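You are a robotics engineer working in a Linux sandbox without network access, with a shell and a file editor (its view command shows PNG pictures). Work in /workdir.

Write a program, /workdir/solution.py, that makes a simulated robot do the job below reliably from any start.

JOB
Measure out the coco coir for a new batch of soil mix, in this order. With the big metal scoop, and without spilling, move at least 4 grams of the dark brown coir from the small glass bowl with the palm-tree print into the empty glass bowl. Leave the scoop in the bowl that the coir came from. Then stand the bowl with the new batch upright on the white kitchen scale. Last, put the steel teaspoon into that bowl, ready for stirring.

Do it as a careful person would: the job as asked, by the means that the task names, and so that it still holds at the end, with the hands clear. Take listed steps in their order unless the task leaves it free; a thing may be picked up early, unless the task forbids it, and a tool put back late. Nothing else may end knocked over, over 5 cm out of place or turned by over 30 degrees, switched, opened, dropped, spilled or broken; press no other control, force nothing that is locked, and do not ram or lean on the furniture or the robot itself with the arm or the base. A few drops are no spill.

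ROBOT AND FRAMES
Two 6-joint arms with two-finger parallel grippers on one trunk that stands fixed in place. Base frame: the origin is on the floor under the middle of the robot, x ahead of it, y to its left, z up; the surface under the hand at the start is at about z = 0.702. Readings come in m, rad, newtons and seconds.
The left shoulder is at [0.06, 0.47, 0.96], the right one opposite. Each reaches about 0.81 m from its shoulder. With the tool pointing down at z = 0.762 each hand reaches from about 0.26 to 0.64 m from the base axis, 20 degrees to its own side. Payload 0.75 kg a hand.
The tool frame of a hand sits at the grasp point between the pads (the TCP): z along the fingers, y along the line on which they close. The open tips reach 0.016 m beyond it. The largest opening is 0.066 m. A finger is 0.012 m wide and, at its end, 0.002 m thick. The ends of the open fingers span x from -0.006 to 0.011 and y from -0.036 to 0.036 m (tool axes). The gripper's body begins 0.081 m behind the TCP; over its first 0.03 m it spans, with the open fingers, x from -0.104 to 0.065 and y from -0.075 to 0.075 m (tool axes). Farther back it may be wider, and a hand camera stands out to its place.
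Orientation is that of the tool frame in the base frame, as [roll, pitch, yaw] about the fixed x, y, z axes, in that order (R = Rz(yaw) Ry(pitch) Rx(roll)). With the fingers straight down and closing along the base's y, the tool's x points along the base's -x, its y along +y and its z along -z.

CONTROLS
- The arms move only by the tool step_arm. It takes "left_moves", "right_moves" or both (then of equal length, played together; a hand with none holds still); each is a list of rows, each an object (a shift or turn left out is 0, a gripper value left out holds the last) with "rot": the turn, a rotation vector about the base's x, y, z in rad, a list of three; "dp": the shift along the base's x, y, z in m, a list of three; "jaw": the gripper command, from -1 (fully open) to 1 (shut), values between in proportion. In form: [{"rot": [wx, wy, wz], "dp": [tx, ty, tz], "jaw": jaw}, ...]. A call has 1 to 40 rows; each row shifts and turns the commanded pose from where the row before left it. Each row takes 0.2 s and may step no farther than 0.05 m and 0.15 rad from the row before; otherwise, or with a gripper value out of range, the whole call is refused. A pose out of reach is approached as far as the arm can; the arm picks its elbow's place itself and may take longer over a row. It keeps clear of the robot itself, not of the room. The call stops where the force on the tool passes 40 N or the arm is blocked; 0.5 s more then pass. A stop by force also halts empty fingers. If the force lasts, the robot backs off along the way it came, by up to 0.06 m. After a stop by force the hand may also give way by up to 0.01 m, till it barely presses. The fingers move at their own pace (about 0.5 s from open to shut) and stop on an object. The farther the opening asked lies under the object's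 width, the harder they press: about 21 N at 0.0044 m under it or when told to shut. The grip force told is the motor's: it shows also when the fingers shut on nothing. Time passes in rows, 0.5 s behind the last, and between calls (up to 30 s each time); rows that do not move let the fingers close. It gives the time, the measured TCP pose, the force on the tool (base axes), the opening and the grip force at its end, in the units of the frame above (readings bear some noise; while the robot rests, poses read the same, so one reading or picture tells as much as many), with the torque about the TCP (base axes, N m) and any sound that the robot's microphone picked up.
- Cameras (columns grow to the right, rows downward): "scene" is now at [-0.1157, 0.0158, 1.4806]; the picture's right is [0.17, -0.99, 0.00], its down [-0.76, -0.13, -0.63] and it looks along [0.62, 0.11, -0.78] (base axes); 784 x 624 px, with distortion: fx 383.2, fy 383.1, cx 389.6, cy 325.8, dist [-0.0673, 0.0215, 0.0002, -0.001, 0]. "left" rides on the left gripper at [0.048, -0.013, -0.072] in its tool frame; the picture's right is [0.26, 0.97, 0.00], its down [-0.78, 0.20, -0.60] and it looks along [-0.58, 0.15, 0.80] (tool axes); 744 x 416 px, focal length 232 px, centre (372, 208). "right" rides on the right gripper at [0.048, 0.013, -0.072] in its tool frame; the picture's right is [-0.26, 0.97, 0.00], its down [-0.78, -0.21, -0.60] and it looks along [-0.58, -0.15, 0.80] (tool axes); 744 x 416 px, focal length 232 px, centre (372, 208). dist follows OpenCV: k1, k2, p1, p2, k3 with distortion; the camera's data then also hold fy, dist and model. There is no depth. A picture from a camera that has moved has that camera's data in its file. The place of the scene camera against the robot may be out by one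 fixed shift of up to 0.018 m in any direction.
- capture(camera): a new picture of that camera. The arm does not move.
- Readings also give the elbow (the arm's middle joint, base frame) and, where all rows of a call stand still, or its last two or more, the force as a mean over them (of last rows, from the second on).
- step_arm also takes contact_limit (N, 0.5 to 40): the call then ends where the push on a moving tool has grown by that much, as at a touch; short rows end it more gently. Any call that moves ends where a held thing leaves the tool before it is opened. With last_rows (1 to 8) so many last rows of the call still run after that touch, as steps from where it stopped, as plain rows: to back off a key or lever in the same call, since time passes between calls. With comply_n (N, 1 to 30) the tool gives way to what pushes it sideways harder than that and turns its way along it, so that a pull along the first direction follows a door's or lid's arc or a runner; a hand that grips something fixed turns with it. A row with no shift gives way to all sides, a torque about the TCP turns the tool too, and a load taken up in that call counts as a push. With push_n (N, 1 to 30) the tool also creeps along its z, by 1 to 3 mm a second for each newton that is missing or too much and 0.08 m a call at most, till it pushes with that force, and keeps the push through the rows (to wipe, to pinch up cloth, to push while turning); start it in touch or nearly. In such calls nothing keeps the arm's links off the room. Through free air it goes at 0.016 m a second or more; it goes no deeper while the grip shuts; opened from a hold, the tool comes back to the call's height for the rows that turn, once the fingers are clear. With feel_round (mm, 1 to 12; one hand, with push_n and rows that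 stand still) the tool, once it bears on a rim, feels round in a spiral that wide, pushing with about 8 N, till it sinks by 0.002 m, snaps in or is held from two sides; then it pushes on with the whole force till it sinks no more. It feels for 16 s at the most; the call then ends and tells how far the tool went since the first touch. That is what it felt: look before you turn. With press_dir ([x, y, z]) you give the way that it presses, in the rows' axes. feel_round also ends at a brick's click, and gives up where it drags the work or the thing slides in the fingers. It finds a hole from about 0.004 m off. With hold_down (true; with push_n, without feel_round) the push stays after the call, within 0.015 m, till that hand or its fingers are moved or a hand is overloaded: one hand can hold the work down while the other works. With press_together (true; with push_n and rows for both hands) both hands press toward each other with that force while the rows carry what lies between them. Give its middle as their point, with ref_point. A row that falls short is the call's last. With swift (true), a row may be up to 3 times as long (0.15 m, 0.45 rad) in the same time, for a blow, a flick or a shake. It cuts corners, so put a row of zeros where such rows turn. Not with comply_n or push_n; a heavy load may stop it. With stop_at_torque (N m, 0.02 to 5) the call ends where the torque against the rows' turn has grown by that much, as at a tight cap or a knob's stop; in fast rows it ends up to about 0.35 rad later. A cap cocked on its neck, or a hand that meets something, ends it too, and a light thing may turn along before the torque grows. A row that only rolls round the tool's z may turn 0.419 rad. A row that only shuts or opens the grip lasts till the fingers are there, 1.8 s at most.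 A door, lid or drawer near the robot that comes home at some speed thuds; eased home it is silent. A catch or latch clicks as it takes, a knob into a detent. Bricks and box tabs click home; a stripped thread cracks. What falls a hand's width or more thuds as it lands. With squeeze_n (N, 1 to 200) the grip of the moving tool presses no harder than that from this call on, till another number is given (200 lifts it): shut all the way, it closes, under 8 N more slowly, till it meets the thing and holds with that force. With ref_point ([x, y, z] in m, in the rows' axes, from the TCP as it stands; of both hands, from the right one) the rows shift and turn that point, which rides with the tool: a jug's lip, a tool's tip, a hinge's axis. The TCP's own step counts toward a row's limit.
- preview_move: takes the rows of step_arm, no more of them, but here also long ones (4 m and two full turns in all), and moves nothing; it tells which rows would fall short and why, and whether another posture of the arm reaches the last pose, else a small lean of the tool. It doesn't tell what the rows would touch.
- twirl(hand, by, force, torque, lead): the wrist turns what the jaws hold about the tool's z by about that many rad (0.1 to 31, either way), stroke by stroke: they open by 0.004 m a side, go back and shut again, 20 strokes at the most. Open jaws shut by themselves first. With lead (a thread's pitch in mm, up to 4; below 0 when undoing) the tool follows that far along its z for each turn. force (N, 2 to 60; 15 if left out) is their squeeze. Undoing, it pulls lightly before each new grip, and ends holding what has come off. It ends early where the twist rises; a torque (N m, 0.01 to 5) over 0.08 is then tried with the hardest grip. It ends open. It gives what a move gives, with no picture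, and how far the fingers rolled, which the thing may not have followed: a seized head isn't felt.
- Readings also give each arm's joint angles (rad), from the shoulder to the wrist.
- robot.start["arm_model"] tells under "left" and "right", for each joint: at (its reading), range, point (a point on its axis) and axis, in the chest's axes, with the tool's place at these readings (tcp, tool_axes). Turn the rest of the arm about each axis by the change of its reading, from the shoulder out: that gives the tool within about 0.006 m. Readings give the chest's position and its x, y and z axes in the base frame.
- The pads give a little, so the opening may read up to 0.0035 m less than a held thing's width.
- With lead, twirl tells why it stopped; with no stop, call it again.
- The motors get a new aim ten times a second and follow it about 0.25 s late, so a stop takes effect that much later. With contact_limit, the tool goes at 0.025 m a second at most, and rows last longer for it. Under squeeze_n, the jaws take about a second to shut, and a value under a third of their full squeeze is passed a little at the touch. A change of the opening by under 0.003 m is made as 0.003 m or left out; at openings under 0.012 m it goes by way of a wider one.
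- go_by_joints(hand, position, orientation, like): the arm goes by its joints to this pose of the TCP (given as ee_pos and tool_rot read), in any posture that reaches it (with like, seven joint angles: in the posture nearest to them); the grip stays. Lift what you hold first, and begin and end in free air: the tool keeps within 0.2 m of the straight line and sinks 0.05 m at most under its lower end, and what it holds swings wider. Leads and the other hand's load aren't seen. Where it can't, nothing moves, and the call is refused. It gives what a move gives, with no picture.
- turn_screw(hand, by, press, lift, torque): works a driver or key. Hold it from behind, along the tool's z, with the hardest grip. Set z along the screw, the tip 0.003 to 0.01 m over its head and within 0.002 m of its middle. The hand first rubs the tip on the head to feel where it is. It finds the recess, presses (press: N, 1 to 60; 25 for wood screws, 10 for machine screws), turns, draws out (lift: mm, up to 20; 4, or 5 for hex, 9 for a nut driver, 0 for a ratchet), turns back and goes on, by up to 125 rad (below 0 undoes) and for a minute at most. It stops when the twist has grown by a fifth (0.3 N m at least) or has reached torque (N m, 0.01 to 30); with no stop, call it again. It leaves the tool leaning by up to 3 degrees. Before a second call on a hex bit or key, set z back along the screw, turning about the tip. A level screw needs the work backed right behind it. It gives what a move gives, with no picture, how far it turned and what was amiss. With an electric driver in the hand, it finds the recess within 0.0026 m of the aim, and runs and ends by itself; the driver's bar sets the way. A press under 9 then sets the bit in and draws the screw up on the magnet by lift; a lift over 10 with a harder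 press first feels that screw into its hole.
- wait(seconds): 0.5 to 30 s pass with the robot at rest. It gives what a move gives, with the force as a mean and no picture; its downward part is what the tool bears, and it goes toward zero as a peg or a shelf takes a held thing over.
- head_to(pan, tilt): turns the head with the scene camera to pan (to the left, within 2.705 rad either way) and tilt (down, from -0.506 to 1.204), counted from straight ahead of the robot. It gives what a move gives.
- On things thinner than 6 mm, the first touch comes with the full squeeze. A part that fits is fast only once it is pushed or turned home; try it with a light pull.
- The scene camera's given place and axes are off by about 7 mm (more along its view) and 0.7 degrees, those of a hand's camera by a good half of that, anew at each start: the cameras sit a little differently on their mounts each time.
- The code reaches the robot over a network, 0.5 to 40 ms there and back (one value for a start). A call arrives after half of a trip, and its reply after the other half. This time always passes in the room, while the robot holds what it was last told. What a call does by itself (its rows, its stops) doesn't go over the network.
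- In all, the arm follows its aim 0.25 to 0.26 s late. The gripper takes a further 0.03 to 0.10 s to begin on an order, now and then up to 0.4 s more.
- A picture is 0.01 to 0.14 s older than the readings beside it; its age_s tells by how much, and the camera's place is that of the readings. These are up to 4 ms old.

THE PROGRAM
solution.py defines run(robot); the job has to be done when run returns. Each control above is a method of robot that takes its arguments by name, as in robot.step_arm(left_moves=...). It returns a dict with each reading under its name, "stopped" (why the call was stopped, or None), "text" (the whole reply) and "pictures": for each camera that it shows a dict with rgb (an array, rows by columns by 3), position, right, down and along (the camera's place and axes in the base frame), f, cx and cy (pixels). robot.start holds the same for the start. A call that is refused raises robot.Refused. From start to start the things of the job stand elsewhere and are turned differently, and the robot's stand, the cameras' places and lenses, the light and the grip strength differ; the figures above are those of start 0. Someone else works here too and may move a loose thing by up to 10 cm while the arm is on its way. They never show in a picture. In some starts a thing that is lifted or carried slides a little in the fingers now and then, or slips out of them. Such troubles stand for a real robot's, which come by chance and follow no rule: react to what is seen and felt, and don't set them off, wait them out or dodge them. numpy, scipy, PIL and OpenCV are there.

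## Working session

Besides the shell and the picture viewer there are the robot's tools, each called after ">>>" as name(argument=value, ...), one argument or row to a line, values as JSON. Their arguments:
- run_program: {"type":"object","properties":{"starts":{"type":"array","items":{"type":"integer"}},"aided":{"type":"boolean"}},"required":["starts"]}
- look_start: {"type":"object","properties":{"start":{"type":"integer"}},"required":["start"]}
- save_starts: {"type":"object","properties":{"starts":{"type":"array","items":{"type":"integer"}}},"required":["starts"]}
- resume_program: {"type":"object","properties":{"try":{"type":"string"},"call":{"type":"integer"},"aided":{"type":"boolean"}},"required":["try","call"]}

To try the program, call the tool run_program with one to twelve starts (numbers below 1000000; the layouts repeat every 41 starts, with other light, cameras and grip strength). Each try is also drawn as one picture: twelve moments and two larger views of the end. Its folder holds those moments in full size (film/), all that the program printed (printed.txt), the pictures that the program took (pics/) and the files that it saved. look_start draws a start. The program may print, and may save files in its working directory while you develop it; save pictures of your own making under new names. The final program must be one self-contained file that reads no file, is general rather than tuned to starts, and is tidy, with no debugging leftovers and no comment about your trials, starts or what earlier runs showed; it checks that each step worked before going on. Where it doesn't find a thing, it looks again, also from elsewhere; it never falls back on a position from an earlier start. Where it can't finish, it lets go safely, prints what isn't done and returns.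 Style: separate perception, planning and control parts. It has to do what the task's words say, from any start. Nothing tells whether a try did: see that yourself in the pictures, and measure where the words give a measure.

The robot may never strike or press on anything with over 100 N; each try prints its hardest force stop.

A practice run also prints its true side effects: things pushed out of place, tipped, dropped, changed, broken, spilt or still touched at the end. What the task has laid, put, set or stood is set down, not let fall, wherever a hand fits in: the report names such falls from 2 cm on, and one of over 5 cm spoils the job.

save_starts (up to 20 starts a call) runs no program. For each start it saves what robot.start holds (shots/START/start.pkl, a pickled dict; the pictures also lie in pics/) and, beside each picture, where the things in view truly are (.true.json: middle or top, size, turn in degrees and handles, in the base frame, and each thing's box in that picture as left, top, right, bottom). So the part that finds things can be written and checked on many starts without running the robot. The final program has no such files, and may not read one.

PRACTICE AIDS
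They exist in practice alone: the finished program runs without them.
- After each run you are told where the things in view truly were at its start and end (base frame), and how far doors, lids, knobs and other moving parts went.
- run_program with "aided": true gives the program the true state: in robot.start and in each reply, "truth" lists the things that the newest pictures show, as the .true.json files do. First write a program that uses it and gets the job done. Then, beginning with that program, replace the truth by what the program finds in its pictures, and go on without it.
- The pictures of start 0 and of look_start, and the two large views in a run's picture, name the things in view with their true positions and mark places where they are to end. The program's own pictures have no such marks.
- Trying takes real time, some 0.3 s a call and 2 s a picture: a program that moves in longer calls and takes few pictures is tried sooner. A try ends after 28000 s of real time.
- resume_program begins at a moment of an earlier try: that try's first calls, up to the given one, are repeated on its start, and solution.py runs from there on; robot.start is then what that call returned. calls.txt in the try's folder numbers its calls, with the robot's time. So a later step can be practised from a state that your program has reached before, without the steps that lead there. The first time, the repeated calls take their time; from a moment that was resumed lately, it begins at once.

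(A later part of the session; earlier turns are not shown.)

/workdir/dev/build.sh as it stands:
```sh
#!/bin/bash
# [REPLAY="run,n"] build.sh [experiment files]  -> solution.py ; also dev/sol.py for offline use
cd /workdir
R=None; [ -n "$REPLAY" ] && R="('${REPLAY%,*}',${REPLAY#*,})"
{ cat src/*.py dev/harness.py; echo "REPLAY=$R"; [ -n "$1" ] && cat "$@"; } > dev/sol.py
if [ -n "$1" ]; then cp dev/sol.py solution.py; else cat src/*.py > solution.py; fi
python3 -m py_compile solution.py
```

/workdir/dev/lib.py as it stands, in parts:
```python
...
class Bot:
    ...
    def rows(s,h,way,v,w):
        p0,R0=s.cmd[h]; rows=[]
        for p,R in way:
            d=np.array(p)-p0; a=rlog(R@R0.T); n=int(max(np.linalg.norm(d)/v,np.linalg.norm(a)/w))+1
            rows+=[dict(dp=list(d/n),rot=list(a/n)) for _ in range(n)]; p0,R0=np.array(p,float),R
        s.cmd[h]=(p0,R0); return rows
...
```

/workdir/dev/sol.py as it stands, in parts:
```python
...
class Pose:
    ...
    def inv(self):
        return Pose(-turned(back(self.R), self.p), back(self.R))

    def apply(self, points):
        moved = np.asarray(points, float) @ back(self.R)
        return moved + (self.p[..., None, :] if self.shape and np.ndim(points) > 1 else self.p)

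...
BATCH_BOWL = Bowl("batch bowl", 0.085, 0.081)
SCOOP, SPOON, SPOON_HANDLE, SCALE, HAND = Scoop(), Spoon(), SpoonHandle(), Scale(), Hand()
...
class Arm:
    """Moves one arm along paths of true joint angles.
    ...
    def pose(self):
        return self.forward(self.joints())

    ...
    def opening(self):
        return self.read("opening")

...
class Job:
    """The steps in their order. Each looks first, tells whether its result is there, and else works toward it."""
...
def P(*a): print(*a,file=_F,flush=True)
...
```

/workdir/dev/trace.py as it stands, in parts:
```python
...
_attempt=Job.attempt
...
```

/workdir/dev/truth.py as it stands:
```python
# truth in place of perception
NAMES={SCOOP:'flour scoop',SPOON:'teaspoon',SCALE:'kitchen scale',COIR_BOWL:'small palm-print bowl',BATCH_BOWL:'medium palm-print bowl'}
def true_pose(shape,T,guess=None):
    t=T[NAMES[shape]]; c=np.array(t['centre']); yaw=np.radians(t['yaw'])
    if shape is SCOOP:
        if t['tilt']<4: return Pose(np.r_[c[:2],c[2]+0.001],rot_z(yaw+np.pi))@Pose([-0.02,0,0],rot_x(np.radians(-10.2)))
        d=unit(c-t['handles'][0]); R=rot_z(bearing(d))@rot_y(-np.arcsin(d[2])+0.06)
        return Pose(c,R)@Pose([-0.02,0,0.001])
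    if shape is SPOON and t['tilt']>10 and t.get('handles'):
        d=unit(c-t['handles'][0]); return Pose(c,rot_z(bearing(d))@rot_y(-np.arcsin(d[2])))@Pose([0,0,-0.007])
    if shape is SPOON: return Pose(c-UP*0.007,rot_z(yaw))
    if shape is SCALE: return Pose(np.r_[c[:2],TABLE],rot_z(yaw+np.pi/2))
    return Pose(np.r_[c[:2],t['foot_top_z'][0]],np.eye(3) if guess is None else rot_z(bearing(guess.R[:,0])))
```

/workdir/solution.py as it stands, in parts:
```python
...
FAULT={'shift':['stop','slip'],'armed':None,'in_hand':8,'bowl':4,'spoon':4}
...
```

```bash
cd /workdir && sed -n '1,/^def in_hand/p' src/40_perception.py
```

```text
# =============================================================================
# Perception: finding things by their outlines
# =============================================================================

WORK_AREA = np.array([0.12, 0.8, -0.62, 0.56])
COIR_GRAMS_PER_M2 = 2200
CELL, LEVEL, DIRECTIONS = 0.002, 0.008, 16
SOFT_EDGE = {"grey": 0.05, "dark": 0.06}


@lru_cache(maxsize=18)
def channel(view, name):
    """One quality of each pixel, as a log ratio, so that exposure and colour cast only add a constant."""
    red, green, blue = cv2.split(np.log(cv2.GaussianBlur(view.rgb.astype(np.float32), (0, 0), 0.6) + 12))
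    return {"grey": blue - red, "dark": -(red + green) / 2, "leaf": green - red, "palm": green - (red + blue) / 2}[name]


def slopes(image):
    return np.dstack([cv2.Sobel(image, cv2.CV_32F, *axis, scale=0.125) for axis in ((1, 0), (0, 1))])


@lru_cache(maxsize=34)
def channel_slopes(view, name):
    """A channel's slopes in the unmasked part of the picture, in thousandths."""
    unmasked = cv2.erode(view.free, np.ones((3, 3))) > 0
    return (1000 * slopes(channel(view, name)) * unmasked[..., None]).astype(np.int16)


class EdgeStack:
    """How well the views agree on edges in level planes over a part of the table, for each direction."""

    def __init__(self, shape, views, grid):
        self.shape, self.views, self.grid, self.planes = shape, views, grid, {}

    def plane(self, level):
        if level not in self.planes:
            points = self.grid.points(TABLE + level * LEVEL)
            total, count = np.zeros((DIRECTIONS,) + points.shape[:2], np.float32), 0.7
            for view in self.views:
                seen = cv2.erode(view.shows(points).astype(np.float32), np.ones((3, 3)))
                seen *= np.minimum(0.45 / np.linalg.norm(points - view.pose.p, axis=-1), 1).astype(np.float32)
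                slope = slopes(cv2.GaussianBlur(view.sample(channel(view, self.shape.CUE), points), (0, 0), 0.7))
                size = np.linalg.norm(slope, axis=-1) + 1e-6
                way, strength = slope / size[..., None], seen * size / (size + SOFT_EDGE[self.shape.CUE])
                for k, (x, y, _) in enumerate(heading(np.arange(DIRECTIONS) * 2 * np.pi / DIRECTIONS).tolist()):
                    match = way[..., 1] * x + way[..., 0] * y
                    match = (match if self.shape.CUE == "dark" else np.maximum(match, 0))**2
                    total[k] += cv2.dilate(strength * match * match, np.ones((3, 3)))
                count = count + seen
            total -= total.mean(0)
            total *= 120 / count
            self.planes[level] = total.round(out=total).astype(np.int8)
        return self.planes[level]

    def best(self, stance):
        """A map of how well the outline fits, for a thing that stands like this over each cell."""
        points, tangents, inward = outline_from(self.shape, stance, stance.p + UP)
        across = np.cross(UP, tangents)
        across *= np.sign((across * inward).sum(1, keepdims=True))
        direction = np.round(bearing(across) / (2 * np.pi) * DIRECTIONS).astype(int) % DIRECTIONS
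        steps = np.round(np.c_[points[:, :2] / CELL, (points[:, 2] - TABLE) / LEVEL]).astype(int)
        rim = int(self.shape.REACH / CELL)
        rows, columns = np.array(self.grid.x.shape) - 2 * rim
        fit = np.zeros((rows, columns), np.int16)
        for (i, j, level), k in zip(steps[::2], direction[::2]):
            fit += self.plane(level)[k, rim + i:rim + i + rows, rim + j:rim + j + columns]
        return cv2.GaussianBlur(fit.astype(np.float32), (3, 3), 0.3), rim


def outline_from(shape, pose, eye):
    points, tangents, inward = shape.outline(pose.inv().apply(eye))
    return pose.apply(points), tangents @ pose.R.T, inward @ pose.R.T


def candidates(shape, views, area, stances, count):
    """The poses within the area at which the thing's outline fits best."""
    margin = shape.REACH * np.array([-1, 1, -1, 1])
    stack = EdgeStack(shape, views, Grid(*(area + margin), CELL))
    best = which = None
    for k in range(stances.shape[0]):
        fit, rim = stack.best(stances[k])
        if best is None:
            best, which = fit, np.zeros(fit.shape, int)
        which[fit > best] = k
        best = np.maximum(best, fit)
    peaks = np.argwhere(best == cv2.dilate(best, np.ones((11, 11))))
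    peaks = peaks[np.argsort(-best[tuple(peaks.T)])[:count]]
    return [stances[which[i, j]].shifted([*stack.grid.place([i + rim, j + rim]), 0]) for i, j in peaks]


def edge_matches(shape, pose, view, reach):
    """For the outline's points in view: the points, and what is known of the nearest edge across each.

    That is: how many pixels a shift of the point moves it toward the edge, how many pixels off the edge lies,
    how clear it is, and how many pixels a metre spans there.
    """
    points, tangents, inward = outline_from(shape, pose, view.pose.p)
    seen = view.shows(points)
    points, tangents, inward = points[seen], tangents[seen], inward[seen]
    if len(points) < 4:
        return None
    pixels = view.project(points)
    gain = np.stack([(view.project(points + 1e-4 * axis) - pixels) / 1e-4 for axis in np.eye(3)], -1)
    normal = unit(turned(gain, tangents)[:, ::-1] * [1, -1] + 1e-9)
    normal *= np.where((normal * turned(gain, inward)).sum(1, keepdims=True) < 0, -1, 1)
    pull = turned(back(gain), normal)
    zoom = np.linalg.norm(pull, axis=1)
    span = np.clip(reach * zoom, 1.5, 40)
    offsets = span[:, None] * np.linspace(-1.2, 1.2, 2 * int(min(3 * span.max(), 40)) + 1)
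    line = (pixels[:, None] + offsets[..., None] * normal[:, None]).astype(np.float32)
    clarity = np.zeros(offsets.shape)
    for name, weight in shape.EDGES.items():
        slope = cv2.remap(channel_slopes(view, name), line[..., 0], line[..., 1], cv2.INTER_LINEAR) / 1000
        size, rise = np.linalg.norm(slope, axis=-1) + 1e-6, (slope * normal[:, None]).sum(-1)
        rise = np.maximum(rise, 0) if name == shape.CUE else np.abs(rise)
        crest = rise >= ndimage.maximum_filter1d(rise, 3, axis=1, mode="constant", cval=np.inf)
        clarity = np.maximum(clarity, weight * crest * (rise / size)**6 * size / (size + SOFT_EDGE[name]))
    rows, best = np.arange(len(points)), (clarity * np.exp(-0.5 * (offsets / span[:, None])**2)).argmax(1)
    return points, pull, offsets[rows, best], clarity[rows, best], zoom


def refine(shape, start, views, spread, pivot=None, reach=0.008):
    """Fit the outline to the edges in all views. Returns the pose and the evidence for it.

    The spread tells how far the pose may change: along, across and up, then in roll, pitch and yaw about the pivot.
    Each camera may be a little off its place as well, by its own slack.
    """
    frame = Pose(start.p if pivot is None else pivot, rot_z(bearing(start.R[:, 0])))
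    spread = np.r_[spread, np.concatenate([view.slack for view in views])]
    x = np.zeros(len(spread))
    for reach in np.r_[np.geomspace(reach, 0.002, 6), 0.002, 0.0015]:
        pose = frame.nudged(x[:6]) @ frame.inv() @ start
        normal, pull_sum, evidence = np.diag(spread**-2.0), -x / spread**2, []
        for k, view in enumerate(views):
            own = slice(6 + 3 * k, 9 + 3 * k)
            matches = edge_matches(shape, pose.shifted(x[own]), view, reach)
            if matches is None:
                continue
            points, pull, offset, clarity, zoom = matches
            noise = 0.6 + 0.0006 * zoom
            weight = 0.25 * clarity / noise**2 / (1 + (offset / np.maximum(0.5 * reach * zoom, noise))**2)
            slope = np.zeros((len(points), len(x)))
            slope[:, :6] = np.c_[pull @ frame.R, np.cross(points - frame.p, pull) @ frame.R]
            slope[:, own] = pull
            normal += (slope.T * weight) @ slope
            pull_sum += slope.T @ (weight * offset)
            evidence.append(clarity * np.exp(-0.5 * (offset / noise)**2))
        x += np.linalg.solve(normal, pull_sum)
    return frame.nudged(x[:6]) @ frame.inv() @ start, np.concatenate(evidence + [[]])


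def resting(shape, height, yaws, pitches=(0,), rolls=(0,)):
    """Poses over the origin, turned by these angles (degrees), with the lowest point at that height over the table."""
    yaw, pitch, roll = (np.radians(angle) for angle in combinations(yaws, pitches, rolls))
    poses = Pose(R=rot_z(yaw) @ rot_y(pitch) @ rot_x(roll))
    return poses.shifted((TABLE + height - poses.apply(shape.hull)[..., 2].min(-1))[:, None] * UP)


def either_way_up(poses):
    """The teaspoon's poses, and the same with it turned over."""
    return Pose.chain(poses, poses @ OVERTURNED)


def face_up(pose):
    """A teaspoon that is turned over or rolled is gripped like one that lies right in its place."""
    pose = pose if pose.R[2, 2] > 0 else pose @ OVERTURNED.inv()
    return pose @ Pose(SPOON.MIDDLE, rot_x(-np.arctan2(*pose.R[2, 1:]))) @ Pose(-SPOON.MIDDLE)


OVERTURNED = resting(SPOON, -TABLE, [0], [4], [180])[0]
# How each thing may lie on the table, and how far a fit may move and turn it from there.
ON_TABLE = {SCOOP: resting(SCOOP, 0, range(0, 360, 4), rolls=(-25, 0, 25)),
            SPOON: either_way_up(resting(SPOON, 0, range(0, 360, 3))),
            SCALE: resting(SCALE, 0, range(0, 180, 2)), COIR_BOWL: resting(COIR_BOWL, 0, [0]),
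            BATCH_BOWL: resting(BATCH_BOWL, 0, [0])}
UPRIGHT = [0.02, 0.02, 0.0005, 0.002, 0.002, 1e-6]
SPREAD = {SCOOP: [0.02, 0.02, 0.001, 0.4, 0.02, 0.2], SPOON: [0.02, 0.02, 0.0005, 0.02, 0.005, 0.2],
          SCALE: [0.02, 0.02, 0.0005, 0.002, 0.002, 0.1], COIR_BOWL: UPRIGHT, BATCH_BOWL: UPRIGHT}
# How a utensil may lean in a bowl: what shows of it, its stances, and how far from the bowl's middle.
LEANING = {SCOOP: (SCOOP, resting(SCOOP, 0.008, range(0, 360, 6), (26, 34, 42), (-25, 0, 25)), 0.09),
           SPOON: (SPOON_HANDLE, resting(SPOON, 0.008, range(0, 360, 5), (24, 32, 40)), 0.04)}
LOOSE = [0.015, 0.015, 0.006, 0.4, 0.15, 0.2]
# How the teaspoon may lie beside the scale or with one end on it.
PROPPED = either_way_up(resting(SPOON, 0, range(0, 360, 4), (-7, 0, 9)))
# The share of an outline that chance edges may cover.
CHANCE = {SCOOP: 0.17, SPOON: 0.15, SPOON_HANDLE: 0.2, SCALE: 0.2, COIR_BOWL: 0.1, BATCH_BOWL: 0.1}
# How much more than that has to show: of glass and of things seen through it, and of a utensil in plain view.
FAINT, PLAIN = 0.09, 0.2
# How far a thing has to reach over the scale's edge to rest on it.
OVERLAP = 0.003


def square(middle, half):
    return np.repeat(middle[:2], 2) + half * np.array([-1, 1, -1, 1])


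def share_of(points, views, name, level):
    """The share of the points that have more than that level of a quality, over all views that show them."""
    passed = [view.sample(channel(view, name), points)[view.shows(points)] > level for view in views]
    return np.concatenate(passed + [[0]]).mean()


def likeness(shape, pose, views):
    """From 0 to 1, how well the colours suit the thing: palms on the bowls, steel or white for the rest."""
    if isinstance(shape, Bowl):
        wall = np.concatenate([ring(shape.radius * 0.95, shape.height * level, 60) for level in (0.62, 0.7, 0.78)])
        return min(share_of(pose.apply(wall), views, "palm", 0.22) / 0.05, 1)
    return min(share_of(pose.apply(shape.FACE), views, "grey", -0.45) / 0.6, 1)


def facing_scale(pose, views):
    """The scale's pose, turned round if its display and key show at the far end."""
    marks = np.zeros(2)
    for k, sign in enumerate((-1, 1)):
        end = pose.apply(np.column_stack(combinations(sign * np.linspace(0.075, 0.095, 4), np.linspace(-0.06, 0.06, 25),
                                                      SCALE.PAN[2:])))
        for view in views:
            darkness = view.sample(channel(view, "dark"), end)[view.shows(end)]
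            marks[k] += np.abs(darkness - np.median(darkness)).sum() if len(darkness) > 50 else 0
    return pose if marks[0] >= marks[1] else pose @ Pose(R=rot_z(np.pi))


def best_fit(shape, starts, views, spread, trust, pivot=None, least=FAINT, enough=4):
    """The best fit from these starts, or None if too small a share or too few points of the outline show.

    Trust tells how likely a pose is (0 to 1).
    """
    def fit(start):
        pose, evidence = refine(shape, start, views, spread, pivot)
        worth = (evidence * trust(pose) - CHANCE[shape]).sum()
        return worth, worth / max(len(evidence), 1), pose

    fits = sorted(map(fit, starts), key=lambda result: -result[0])
    if isinstance(shape, (Scoop, Spoon)) and pivot is None:
        fits += [fit(fits[0][2] @ Pose([along, 0, 0])) for along in (-0.024, -0.012, 0.012, 0.024)]
    worth, excess, pose = max(fits, key=lambda result: result[0])
    return pose if worth > enough and excess > least else None


def vacant(shape, pose, poses):
    """Whether a thing's middle lies beside the bowls and the scale, as it must unless it is being weighed."""
    others = {COIR_BOWL, BATCH_BOWL, SCALE} & set(poses) - {shape}
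    if shape is SCALE or shape is BATCH_BOWL and pose.p[2] > TABLE + SCALE.PAN[2] / 2:
        others -= {BATCH_BOWL, SCALE}
    return not any(other.covers(poses[other].inv().apply(pose.apply(shape.MIDDLE))) for other in others)


def propped(pose, scale):
    """The teaspoon's pose, pitched and raised to where it comes to rest on the table and the scale."""
    across = unit(np.cross(UP, pose.R[:, 0]))
    poses = Pose(pose.p, rot_exp(np.outer(np.radians(np.arange(-20, 21)), across)) @ pose.R)
    points = (scale.inv() @ poses).apply(SPOON.hull)
    ground = SCALE.PAN[2] * (SCALE.beside(points) < -OVERLAP)
    poses = poses.shifted(np.outer((ground - points[..., 2]).max(-1), UP))
    return poses[poses.apply(SPOON.BALANCE)[:, 2].argmin()]


def by_scale(poses, views):
    """Where the views show the teaspoon beside the scale or with one end on it, by its part over the wood; or None."""
    scale, views = poses[SCALE], [copy(view) for view in views]
    for view in views:
        for shape in (SCALE, BATCH_BOWL):
            view.hide(poses[shape].apply(1.03 * shape.hull))
    guesses = either_way_up(poses[SPOON])
    starts = candidates(SPOON, views, square(scale.p, SCALE.REACH + 0.04), PROPPED, 6) + [guesses[0], guesses[1]]

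    def trust(fit):
        return likeness(SPOON, fit, views) * (SCALE.beside(scale.inv().apply(fit.p)) > -0.015)

    return best_fit(SPOON, [propped(start, scale) for start in starts], views, [0.02, 0.02, 0.002, 0.02, 0.04, 0.2],
                    trust, least=PLAIN, enough=22)


def find(shape, poses, views):
    """Where the views show a thing on the table, apart from the things with known poses; or None."""
    starts = candidates(shape, views, WORK_AREA, ON_TABLE[shape], 8)
    pose = best_fit(shape, starts, views, SPREAD[shape],
                    lambda fit: likeness(shape, fit, views) * vacant(shape, fit, poses),
                    least=PLAIN if shape is SCOOP else FAINT)
    if pose and shape is SCALE:
        return facing_scale(pose, views)
    return face_up(pose) if pose and shape is SPOON else pose


def holds_tip(bowl, place, shape, pose):
    """Whether a utensil's working end lies down in a bowl, and its middle on the wall."""
    tip, middle = (place.inv() @ pose).apply([shape.TIP, shape.MIDDLE])
    return np.hypot(*tip[:2]) < 0.9 * bowl.radius and tip[2] < 0.6 * bowl.height and middle[2] > 0.35 * bowl.height


def leaning_in(bowl, place, shape, guess, views):
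    """Where the views show a utensil that leans in a bowl, or None."""
    look, stances, reach = LEANING[shape]
    starts = candidates(look, views, square(place.p, reach), stances.shifted(UP * (place.p[2] - TABLE)), 6) + [guess]
    return best_fit(look, starts, views, LOOSE, partial(holds_tip, bowl, place, shape))


def near_guess(shape, poses, views):
    """The best fit near a thing's last known pose: in a bowl or on the scale if it was raised, else on the table."""
    guess, stances = poses[shape], ON_TABLE[shape]
    raised = guess.apply(shape.MIDDLE)[2] > stances[0].apply(shape.MIDDLE)[2] + 0.01
    if raised and shape in LEANING:
        for bowl in (BATCH_BOWL, COIR_BOWL):
            if np.linalg.norm((guess.apply(shape.TIP) - poses[bowl].p)[:2]) < bowl.radius + 0.02:
                pose = leaning_in(bowl, poses[bowl], shape, guess, views)
                if pose:
                    return pose
    starts = candidates(shape, views, square(guess.p, 0.13), stances, 6)
    if not raised:
        starts += [guess, guess @ OVERTURNED] if shape is SPOON else [guess]
    elif shape is BATCH_BOWL:
        starts += candidates(shape, views, square(poses[SCALE].p, 0.08), stances.shifted(UP * SCALE.PAN[2]), 3)
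        starts.append(Pose([*guess.p[:2], TABLE + SCALE.PAN[2]]))
    pose = best_fit(shape, starts, views, SPREAD[shape],
                    lambda fit: vacant(shape, fit, poses) * (isinstance(shape, Bowl) or likeness(shape, fit, views)),
                    least=PLAIN if shape in LEANING else FAINT)
    if shape is SPOON and (pose is None or SCALE.beside((poses[SCALE].inv() @ pose).apply(SPOON.hull)).min() < 0):
        return by_scale(poses, views) or pose
    return pose


def locate(shape, poses, views):
    """Where the views show a thing at rest near its last known pose, or None."""
    pose = near_guess(shape, poses, views)
    if pose is None or shape is SCOOP:
        return pose
    if shape is SPOON:
        return face_up(pose)
    turn = bearing(poses[shape].R[:, 0]) - bearing(pose.R[:, 0])
    return pose @ Pose(R=rot_z(np.pi * np.round(turn / np.pi) if shape is SCALE else turn))


def in_hand(shape, guess, grip, views):
```

```bash
cd /workdir && export OMP_NUM_THREADS=1 OPENBLAS_NUM_THREADS=1 && cat > dev/drops.py <<'E'
# real drops at random moments of each carry; no scooping
_rng=np.random.default_rng()
DROP={'left':{SCOOP:1,BATCH_BOWL:1,SPOON:2},'in':None}
SPAN={SCOOP:48,BATCH_BOWL:30,SPOON:42}
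_grasp=Job.grasp
def _g(job,w,sh,*a):
    DROP['in']=None; _grasp(job,w,sh,*a)
    if DROP['left'][sh]>0: DROP['in']=[w,int(_rng.integers(4,SPAN[sh]))]
Job.grasp=_g
_send=Arm._send
def _sd(arm,rows,**o):
    d=DROP['in']
    if not d or d[0].arm is not arm or not d[0].held or 'dp' not in rows[0]: return _send(arm,rows,**o)
    if d[1]>=len(rows): d[1]-=len(rows); return _send(arm,rows,**o)
    DROP['in']=None; sh=d[0].held; DROP['left'][sh]-=1
    if d[1]: _send(arm,rows[:d[1]],**o)
    at=(arm.pose()@d[0].hold.inv()).apply(sh.MIDDLE)
    rob=arm.rig.robot
    class R:
        def step_arm(s,**k): return dict(rob.step_arm(**k),stopped='the held thing left the tool')
    arm.rig.robot=R()
    try: _send(arm,[{'jaw':0.1}]*3+[{'jaw':1.0}]*3)
    finally:
        arm.rig.robot=rob; print(f'DROP@{rob.n}',sh.name,at.round(2),'open',round(arm.opening(),3))
Arm._send=_sd
Job.fill=lambda job:True
Job.weigh=_weigh
Job.attempt=lambda s,a:(lambda r:(P('   TROUBLE',s.rig.robot.n,r) if isinstance(r,Exception) else None,r)[1])(_attempt(s,a))
_print=print
def print(*a,**k):
    if 'left the tool' not in str(a[0]): _print(*a,**k)
E
dev/build.sh dev/truth.py dev/trace.py dev/drops.py
```

```text
(no output)
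```

>>> run_program(
  starts=[42,43,44,47,49,52,55,57],
  aided=true,
)

```text
start 42: the program ran to its end; ended at 791 s after 408 calls; force stops 0; side effects: none; picture: runs/060_start42/film.png
truly, at the start (base frame, m): flour scoop middle [0.323, -0.315, 0.723], turned -129.0 degrees; small palm-print bowl middle [0.51, -0.22, 0.738], turned -90.0 degrees; medium palm-print bowl middle [0.42, -0.05, 0.742], turned -90.0 degrees; kitchen scale pan top [0.388, 0.14, 0.72], turned -90.0 degrees; teaspoon middle [0.554, -0.057, 0.709], turned 84.0 degrees; kitchen scale tare button middle [0.284, 0.085, 0.721], slid to -0.0 (shut 0.0, open 0.002); kitchen scale middle [0.37, 0.14, 0.711], turned -90.0 degrees; small nursery pot middle [0.545, -0.42, 0.744], turned -90.0 degrees
truly, at the end (base frame, m): flour scoop middle [0.476, -0.259, 0.789], turned -130.0 degrees; small palm-print bowl middle [0.51, -0.219, 0.738], turned -90.0 degrees; medium palm-print bowl middle [0.389, 0.142, 0.76], turned -98.0 degrees; kitchen scale pan top [0.388, 0.14, 0.72], turned -90.0 degrees; teaspoon middle [0.377, 0.149, 0.76], turned -39.0 degrees; small nursery pot middle [0.545, -0.42, 0.744], turned -90.0 degrees; wooden spoon middle [0.3, -0.7, 0.71], turned -90.0 degrees; plain glass tumbler middle [0.565, 0.325, 0.745], turned -20.0 degrees
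truly, parts that move: kitchen scale tare button slides from 0 (shut) to 2 (open) mm: -0 at the start, -0 to -0 on the way, -0 at the end
DROP@121 scoop [ 0.46 -0.29  0.93] open 0.0
DROP@229 batch bowl [0.39 0.11 0.81] open 0.0
DROP@303 teaspoon [ 0.47 -0.07  0.74] open 0.0
DROP@327 teaspoon [ 0.41 -0.06  0.71] open 0.0

start 43: the program ran to its end; ended at 812 s after 413 calls; force stops 0; side effects: none; picture: runs/060_start43/film.png
truly, at the start (base frame, m): flour scoop middle [0.274, -0.307, 0.723], turned -84.0 degrees; small palm-print bowl middle [0.477, -0.197, 0.738], turned 114.0 degrees; medium palm-print bowl middle [0.391, -0.001, 0.742], turned 178.0 degrees; kitchen scale pan top [0.388, 0.19, 0.72], turned -90.0 degrees; teaspoon middle [0.53, 0.1, 0.709], turned -90.0 degrees; kitchen scale tare button middle [0.284, 0.135, 0.721], slid to -0.0 (shut 0.0, open 0.002); kitchen scale middle [0.37, 0.19, 0.711], turned -90.0 degrees; small flamingo bowl middle [0.66, 0.245, 0.738], turned -35.0 degrees; plain glass tumbler middle [0.565, 0.375, 0.745], turned -20.0 degrees
truly, at the end (base frame, m): flour scoop middle [0.46, -0.244, 0.789], turned -107.0 degrees; small palm-print bowl middle [0.477, -0.197, 0.738], turned 114.0 degrees; medium palm-print bowl middle [0.389, 0.185, 0.76], turned 166.0 degrees; kitchen scale pan top [0.388, 0.19, 0.72], turned -90.0 degrees; teaspoon middle [0.393, 0.198, 0.759], turned -104.0 degrees; wooden spoon middle [0.3, -0.65, 0.71], turned -90.0 degrees; small nursery pot middle [0.545, -0.37, 0.744], turned -90.0 degrees; plain glass tumbler middle [0.565, 0.375, 0.745], turned -20.0 degrees
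truly, parts that move: kitchen scale tare button slides from 0 (shut) to 2 (open) mm: -0 at the start, -0 to -0 on the way, -0 at the end; left table drawer slides from 0 (shut) to 300 (open) mm: 0 at the start, 0 to 0 on the way, 0 at the end
DROP@74 scoop [ 0.27 -0.31  0.75] open 0.0
Setback: the batch bowl isn't where it was.
DROP@210 batch bowl [ 0.33 -0.08  0.78] open 0.003
DROP@298 teaspoon [0.45 0.14 0.94] open 0.0
Setback: the teaspoon can't be picked up where it lies.
Setback: the teaspoon can't be picked up where it lies.
DROP@336 teaspoon [0.55 0.04 0.8 ] open 0.0

start 44: the program ran to its end; ended at 790 s after 416 calls; force stops 0; side effects: none; picture: runs/060_start44/film.png
truly, at the start (base frame, m): flour scoop middle [0.33, -0.227, 0.723], turned -124.0 degrees; small palm-print bowl middle [0.51, -0.12, 0.738], turned -90.0 degrees; medium palm-print bowl middle [0.42, 0.05, 0.742], turned -90.0 degrees; kitchen scale pan top [0.388, 0.24, 0.72], turned -90.0 degrees; teaspoon middle [0.606, 0.088, 0.709], turned 127.0 degrees; kitchen scale tare button middle [0.284, 0.185, 0.721], slid to -0.0 (shut 0.0, open 0.002); kitchen scale middle [0.37, 0.24, 0.711], turned -90.0 degrees; small nursery pot middle [0.545, -0.32, 0.744], turned -90.0 degrees
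truly, at the end (base frame, m): flour scoop middle [0.475, -0.081, 0.789], turned 136.0 degrees; small palm-print bowl middle [0.51, -0.12, 0.738], turned -90.0 degrees; medium palm-print bowl middle [0.393, 0.245, 0.76], turned -87.0 degrees; kitchen scale pan top [0.388, 0.24, 0.72], turned -90.0 degrees; teaspoon middle [0.395, 0.259, 0.759], turned -95.0 degrees; wooden spoon middle [0.3, -0.6, 0.71], turned -90.0 degrees; plain glass tumbler middle [0.565, 0.425, 0.745], turned -20.0 degrees; small nursery pot middle [0.545, -0.32, 0.744], turned -90.0 degrees; measuring jug middle [0.55, -0.75, 0.774], turned -70.0 degrees; kitchen scale middle [0.37, 0.24, 0.711], turned -90.0 degrees
truly, parts that move: kitchen scale tare button slides from 0 (shut) to 2 (open) mm: -0 at the start, -0 to -0 on the way, -0 at the end; left table drawer slides from 0 (shut) to 300 (open) mm: 0 at the start, 0 to 0 on the way, 0 at the end
DROP@85 scoop [ 0.36 -0.24  0.85] open 0.0
Setback: the batch bowl isn't where it was.
DROP@191 batch bowl [0.37 0.14 0.81] open 0.0
Setback: the batch bowl isn't where it was.
Setback: the batch bowl isn't where it was.
DROP@305 teaspoon [0.4  0.05 0.79] open 0.0
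DROP@339 teaspoon [0.41 0.12 0.87] open 0.0

start 47: the program ran to its end; ended at 738 s after 387 calls; force stops 0; side effects: teaspoon was dropped, not set down; teaspoon was let fall 6 cm into its place; picture: runs/060_start47/film.png
truly, at the start (base frame, m): flour scoop middle [0.319, -0.161, 0.723], turned 96.0 degrees; small palm-print bowl middle [0.46, -0.12, 0.738], turned -90.0 degrees; medium palm-print bowl middle [0.37, 0.05, 0.742], turned -90.0 degrees; kitchen scale pan top [0.338, 0.24, 0.72], turned -90.0 degrees; teaspoon middle [0.531, 0.095, 0.709], turned -58.0 degrees; kitchen scale tare button middle [0.234, 0.185, 0.721], slid to -0.0 (shut 0.0, open 0.002); kitchen scale middle [0.32, 0.24, 0.711], turned -90.0 degrees; small nursery pot middle [0.495, -0.32, 0.744], turned -90.0 degrees
truly, at the end (base frame, m): flour scoop middle [0.409, -0.109, 0.79], turned 168.0 degrees; small palm-print bowl middle [0.46, -0.12, 0.738], turned -90.0 degrees; medium palm-print bowl middle [0.338, 0.245, 0.76], turned -93.0 degrees; kitchen scale pan top [0.338, 0.24, 0.72], turned -90.0 degrees; teaspoon middle [0.329, 0.256, 0.758], turned -48.0 degrees; wooden spoon middle [0.25, -0.6, 0.71], turned -90.0 degrees; plain glass tumbler middle [0.515, 0.425, 0.745], turned -20.0 degrees; small nursery pot middle [0.495, -0.32, 0.744], turned -90.0 degrees; measuring jug middle [0.5, -0.75, 0.774], turned -70.0 degrees; kitchen scale middle [0.32, 0.24, 0.711], turned -90.0 degrees
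truly, parts that move: kitchen scale tare button slides from 0 (shut) to 2 (open) mm: -0 at the start, -0 to -0 on the way, -0 at the end
DROP@99 scoop [ 0.37 -0.12  0.84] open 0.0
Setback: the scoop isn't where it was.
DROP@258 batch bowl [0.34 0.24 0.81] open 0.0
DROP@285 teaspoon [0.53 0.09 0.79] open 0.0
DROP@333 teaspoon [0.31 0.26 0.83] open 0.0

start 49: the program ran to its end; ended at 577 s after 295 calls; force stops 0; side effects: none; picture: runs/060_start49/film.png
truly, at the start (base frame, m): flour scoop middle [0.27, -0.291, 0.723], turned -81.0 degrees; small palm-print bowl middle [0.41, -0.17, 0.738], turned -90.0 degrees; medium palm-print bowl middle [0.32, 0.0, 0.742], turned -90.0 degrees; kitchen scale pan top [0.288, 0.19, 0.72], turned -90.0 degrees; teaspoon middle [0.493, 0.012, 0.709], turned -23.0 degrees; kitchen scale tare button middle [0.184, 0.135, 0.721], slid to -0.0 (shut 0.0, open 0.002); kitchen scale middle [0.27, 0.19, 0.711], turned -90.0 degrees; small nursery pot middle [0.445, -0.37, 0.744], turned -90.0 degrees; potted climbing plant middle [0.64, -0.32, 0.815], turned -90.0 degrees
truly, at the end (base frame, m): flour scoop middle [0.385, -0.217, 0.79], turned -118.0 degrees; small palm-print bowl middle [0.41, -0.17, 0.738], turned -90.0 degrees; medium palm-print bowl middle [0.294, 0.174, 0.76], turned -93.0 degrees; kitchen scale pan top [0.288, 0.19, 0.72], turned -90.0 degrees; teaspoon middle [0.286, 0.185, 0.76], turned -56.0 degrees; small nursery pot middle [0.445, -0.37, 0.744], turned -90.0 degrees; plain glass tumbler middle [0.465, 0.375, 0.745], turned -20.0 degrees; wooden spoon middle [0.2, -0.65, 0.71], turned -90.0 degrees; measuring jug middle [0.45, -0.8, 0.774], turned -70.0 degrees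; palm-print tumbler middle [0.59, 0.385, 0.745], turned 0.0 degrees; potted climbing plant middle [0.64, -0.32, 0.815], turned -90.0 degrees
truly, parts that move: kitchen scale tare button slides from 0 (shut) to 2 (open) mm: -0 at the start, -0 to -0 on the way, -0 at the end
DROP@86 scoop [ 0.28 -0.28  0.85] open 0.0
Setback: the batch bowl isn't where it was.
DROP@190 batch bowl [0.3  0.18 0.81] open 0.0
DROP@217 teaspoon [0.49 0.02 0.78] open 0.0
DROP@239 teaspoon [0.48 0.02 0.73] open 0.0

start 52: the program ran to its end; ended at 740 s after 378 calls; force stops 0; side effects: none; picture: runs/060_start52/film.png
truly, at the start (base frame, m): flour scoop middle [0.293, -0.381, 0.723], turned 113.0 degrees; small palm-print bowl middle [0.46, -0.22, 0.738], turned -90.0 degrees; medium palm-print bowl middle [0.37, -0.05, 0.742], turned -90.0 degrees; kitchen scale pan top [0.338, 0.14, 0.72], turned -90.0 degrees; teaspoon middle [0.48, 0.05, 0.709], turned -90.0 degrees; kitchen scale middle [0.32, 0.14, 0.711], turned -90.0 degrees; kitchen scale tare button middle [0.234, 0.085, 0.721], slid to -0.0 (shut 0.0, open 0.002); small nursery pot middle [0.495, -0.42, 0.744], turned -90.0 degrees; potted climbing plant middle [0.69, -0.37, 0.815], turned -90.0 degrees; small flamingo bowl middle [0.61, 0.195, 0.738], turned -35.0 degrees; plain glass tumbler middle [0.515, 0.325, 0.745], turned -20.0 degrees
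truly, at the end (base frame, m): flour scoop middle [0.447, -0.27, 0.79], turned -103.0 degrees; small palm-print bowl middle [0.46, -0.22, 0.738], turned -90.0 degrees; medium palm-print bowl middle [0.335, 0.131, 0.76], turned -103.0 degrees; kitchen scale pan top [0.338, 0.14, 0.72], turned -90.0 degrees; teaspoon middle [0.32, 0.151, 0.764], turned -52.0 degrees; small nursery pot middle [0.495, -0.42, 0.744], turned -90.0 degrees; wooden spoon middle [0.25, -0.7, 0.71], turned -90.0 degrees; plain glass tumbler middle [0.515, 0.325, 0.745], turned -20.0 degrees
truly, parts that move: kitchen scale tare button slides from 0 (shut) to 2 (open) mm: -0 at the start, -0 to -0 on the way, -0 at the end
DROP@85 scoop [ 0.42 -0.31  0.89] open 0.0
DROP@183 batch bowl [ 0.37 -0.05  0.78] open 0.003
Setback: the teaspoon isn't where it was.
DROP@274 teaspoon [ 0.49 -0.03  0.86] open 0.0
DROP@295 teaspoon [ 0.38 -0.03  0.72] open 0.0

start 55: the program ran to its end; ended at 750 s after 379 calls; force stops 0; side effects: teaspoon was dropped, not set down; teaspoon was let fall 7 cm into its place; picture: runs/060_start55/film.png
truly, at the start (base frame, m): flour scoop middle [0.255, -0.361, 0.723], turned 133.0 degrees; small palm-print bowl middle [0.46, -0.22, 0.738], turned -90.0 degrees; medium palm-print bowl middle [0.37, -0.05, 0.742], turned -90.0 degrees; kitchen scale pan top [0.338, 0.14, 0.72], turned -90.0 degrees; teaspoon middle [0.552, -0.054, 0.709], turned -150.0 degrees; small nursery pot middle [0.495, -0.42, 0.744], turned -90.0 degrees; kitchen scale tare button middle [0.234, 0.085, 0.721], slid to -0.0 (shut 0.0, open 0.002); potted climbing plant middle [0.69, -0.37, 0.815], turned -90.0 degrees; kitchen scale middle [0.32, 0.14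, 0.711], turned -90.0 degrees
truly, at the end (base frame, m): flour scoop middle [0.437, -0.265, 0.789], turned -118.0 degrees; small palm-print bowl middle [0.46, -0.22, 0.738], turned -90.0 degrees; medium palm-print bowl middle [0.335, 0.14, 0.76], turned -96.0 degrees; kitchen scale pan top [0.338, 0.14, 0.72], turned -90.0 degrees; teaspoon middle [0.327, 0.149, 0.759], turned -51.0 degrees; small nursery pot middle [0.495, -0.42, 0.744], turned -90.0 degrees; plain glass tumbler middle [0.515, 0.325, 0.745], turned -20.0 degrees; wooden spoon middle [0.25, -0.7, 0.71], turned -90.0 degrees
truly, parts that move: kitchen scale tare button slides from 0 (shut) to 2 (open) mm: -0 at the start, -0 to -0 on the way, -0 at the end
DROP@110 scoop [ 0.36 -0.33  0.96] open 0.0
DROP@201 batch bowl [0.35 0.08 0.81] open 0.0
DROP@274 teaspoon [ 0.36 -0.09  0.74] open 0.0
DROP@324 teaspoon [0.31 0.16 0.85] open 0.0

start 57: the program ran to its end; ended at 701 s after 364 calls; force stops 0; side effects: none; picture: runs/060_start57/film.png
truly, at the start (base frame, m): flour scoop middle [0.25, -0.205, 0.723], turned -160.0 degrees; small palm-print bowl middle [0.46, -0.17, 0.738], turned -90.0 degrees; medium palm-print bowl middle [0.37, 0.0, 0.742], turned -90.0 degrees; kitchen scale pan top [0.338, 0.19, 0.72], turned -90.0 degrees; teaspoon middle [0.579, 0.058, 0.709], turned -86.0 degrees; kitchen scale middle [0.32, 0.19, 0.711], turned -90.0 degrees; kitchen scale tare button middle [0.234, 0.135, 0.721], slid to -0.0 (shut 0.0, open 0.002); small nursery pot middle [0.495, -0.37, 0.744], turned -90.0 degrees; potted climbing plant middle [0.69, -0.32, 0.815], turned -90.0 degrees; small flamingo bowl middle [0.61, 0.245, 0.738], turned -35.0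 degrees; plain glass tumbler middle [0.515, 0.375, 0.745], turned -20.0 degrees
truly, at the end (base frame, m): flour scoop middle [0.407, -0.168, 0.79], turned -179.0 degrees; small palm-print bowl middle [0.46, -0.17, 0.738], turned -90.0 degrees; medium palm-print bowl middle [0.34, 0.19, 0.76], turned -92.0 degrees; kitchen scale pan top [0.338, 0.19, 0.72], turned -90.0 degrees; teaspoon middle [0.337, 0.205, 0.759], turned -96.0 degrees; small nursery pot middle [0.495, -0.37, 0.744], turned -90.0 degrees; wooden spoon middle [0.25, -0.65, 0.71], turned -90.0 degrees; plain glass tumbler middle [0.515, 0.375, 0.745], turned -20.0 degrees; measuring jug middle [0.5, -0.8, 0.774], turned -70.0 degrees
truly, parts that move: kitchen scale tare button slides from 0 (shut) to 2 (open) mm: -0 at the start, -0 to -0 on the way, -0 at the end
DROP@94 scoop [ 0.3  -0.26  0.74] open 0.001
DROP@185 batch bowl [0.37 0.03 0.81] open 0.0
DROP@276 teaspoon [0.59 0.1  0.78] open 0.0
DROP@310 teaspoon [0.42 0.15 0.91] open 0.0
```

```bash
cd /workdir; for s in 47 55; do echo == $s; tac runs/060_start$s/out.txt | sed '/TROUBLE.*left the tool/q' | tac | cut -c1-190; done; grep -l "let fall\|dropped" runs/*/printed.txt | head; ls dev
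```

```text
== 47
   TROUBLE 333 the left arm stopped: the held thing left the tool
[334 v95 t644] add_spoon
[334 v95 t644] inspect teaspoon
   #47 locate teaspoon v95-97 [330 256 751] ypr[-44  26   0] ev - other 0.37/162 moved [ 18 -10 -71] 12deg 0.3s
   #48 locate batch bowl v95-97 [339 241 720] ypr[2 0 0] ev 0.57/246 other 0.09/165 moved [0 0 0] 0deg 0.3s
[342 v98 t656] take teaspoon
[342 v98 t656] grasp teaspoon
   #49 locate teaspoon v98-99 [330 256 751] ypr[-43  27   0] ev - other 0.33/91 moved [1 0 0] 1deg 0.3s
   -> left open 0.0053 planned [-11   0  19] ypr[180  15 180] err [-0.554  0.144  0.236]
[352 v100 t675] check_hold batch bowl
   held teaspoon open 0.0053 F [ 3. -3. -3.] hold [-12   0  20] ypr[-180   15  180] ([0.335, 0.256, 0.887], 29)
   #50 locate batch bowl v100-103 [340 241 720] ypr[2 0 0] ev 0.41/323 other 0.07/219 moved [0 0 0] 0deg 0.3s
[363 v104 t698] check_hold batch bowl
   MOVED 367 flour scoop [0.409, -0.109, 0.79] 168.0 -> [0.409, -0.109, 0.79] 168.0 tilt 41
   held teaspoon open 0.0053 F [-2.  3.  1.] hold [-12   0  20] ypr[-180   15  180] ([0.315, 0.267, 0.868], 45)
   #51 locate batch bowl v104-107 [340 240 720] ypr[2 0 0] ev 0.36/286 other 0.07/309 moved [ 0 -1  0] 0deg 0.3s
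[376 v108 t723] release
   MOVED 377 teaspoon [0.31, 0.269, 0.776] -46.0 -> [0.329, 0.256, 0.758] -48.0 tilt 29
[378 v108 t726] add_spoon
[378 v108 t726] inspect teaspoon
   #52 locate teaspoon v108-110 [332 250 749] ypr[-47  26   0] ev - other 0.32/162 moved [ 22 -19 -19] 13deg 0.3s
   #53 locate batch bowl v108-110 [338 241 720] ypr[2 0 0] ev 0.52/249 other 0.06/195 moved [-1  1  0] 0deg 0.2s
peak MB 403 cpu 119
== 55
   TROUBLE 324 the left arm stopped: the held thing left the tool
[325 v90 t652] add_spoon
[325 v90 t652] inspect teaspoon
   #44 locate teaspoon v90-92 [322 151 754] ypr[-49  27   0] ev - other 0.27/162 moved [ 14 -16 -83] 11deg 0.3s
   #45 locate batch bowl v90-92 [331 136 720] ypr[-6  0  0] ev 0.50/273 other 0.07/229 moved [-1  0  0] 0deg 0.2s
[333 v93 t662] take teaspoon
[333 v93 t662] grasp teaspoon
   #46 locate teaspoon v93-94 [318 155 755] ypr[-49  32   0] ev - other 0.32/74 moved [-4  4  1] 5deg 0.2s
   -> left open 0.0062 planned [-13   0  20] ypr[180  27 180] err [-0.073 -1.298  1.502]
[343 v95 t680] check_hold batch bowl
   MOVED 347 flour scoop [0.437, -0.265, 0.789] -118.0 -> [0.437, -0.265, 0.789] -118.0 tilt 41
   held teaspoon open 0.0059 F [ 3. -3. -4.] hold [-14  -1  22] ypr[ 180   27 -180] ([0.328, 0.149, 0.885], 29)
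   #47 locate batch bowl v95-98 [332 137 720] ypr[-6  0  0] ev 0.39/305 other 0.06/231 moved [0 1 0] 0deg 0.3s
[354 v99 t700] check_hold batch bowl
   held teaspoon open 0.0059 F [-3.  3.  1.] hold [-14  -1  22] ypr[ 180   27 -180] ([0.315, 0.163, 0.861], 35)
   #48 locate batch bowl v99-102 [332 137 720] ypr[-6  0  0] ev 0.37/297 other 0.08/229 moved [0 0 0] 0deg 0.2s
[368 v103 t735] release
   MOVED 369 teaspoon [0.316, 0.162, 0.775] -51.0 -> [0.327, 0.149, 0.759] -51.0 tilt 27
[370 v103 t737] add_spoon
[370 v103 t737] inspect teaspoon
   #49 locate teaspoon v103-105 [322 150 753] ypr[-48  26   0] ev - other 0.29/162 moved [ 15 -16 -18] 13deg 0.3s
   #50 locate batch bowl v103-105 [331 137 720] ypr[-6  0  0] ev 0.51/249 other 0.06/186 moved [0 0 0] 0deg 0.2s
peak MB 394 cpu 113
runs/036_start1/printed.txt
runs/036_start14/printed.txt
runs/036_start15/printed.txt
runs/036_start16/printed.txt
runs/036_start20/printed.txt
runs/036_start25/printed.txt
runs/037_start1/printed.txt
runs/037_start14/printed.txt
runs/037_start15/printed.txt
runs/037_start16/printed.txt
__pycache__
a1.py
b1.py
bowlpinch.py
build.sh
c1.py
cal.py
cal2.py
calls.py
common.py
d1.py
d2.py
d3.py
d4.py
design.py
diffs.py
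disp.py
disp2.py
disp3.py
display.png
drops.py
dry.py
dry2.py
dryall.sh
dummy.py
e1.py
e2.py
e3.py
e4.py
e5.py
e6.py
ed.py
endhold.py
faults.py
final_039_040.py
fitm.py
fitm0.py
fr.py
fresh.py
g1.py
g2.py
g3.py
g4.py
g5.py
g6.py
g7.py
h1.py
h2.py
harness.py
harness_old.py
holds.pkl
jl.py
lay.py
lib.py
loose.py
mont.py
p1.py
p2.py
p3.py
p4.py
p5.py
p6.py
pl.py
rp.py
s1.py
s2.py
s3.py
sfm.py
slip.py
slip2.py
sol.py
spoononly.py
src_0200
src_0500
src_0815
src_0830
src_1130
src_1320
src_1430
src_1715
src_2045
src_2230
stub.py
summ.py
t0.py
t1.py
t2.py
t3.py
t4.py
t5.py
t6.py
t7.py
t8.py
t9.py
trace.py
track.pkl
truth.py
v1.py
v2.py
v3.py
v4.py
v5.py
vv.py
w1.py
w10.py
w11.py
w12.py
w13.py
w14.py
w15.py
w2.py
w3.py
w4.py
w5.py
w6.py
w7.py
w8.py
w9.py
x1.py
x2.py
x3.py
x4.py
x4o.py
x5.py
x6.py
x7.py
y1.py
y2.py
y3.py
y4.py
y5.py
y6.py
z1.py
z2.py
z3.py
z4.py
```

```bash
cd /workdir && dev/build.sh && cp -r src dev/src_0445 && awk 'length>120' solution.py | wc -l; wc -l solution.py; grep -c "truth\|open(\|pickle\|DROP\|FAULT" solution.py
```

```text
0
2129 solution.py
0
```

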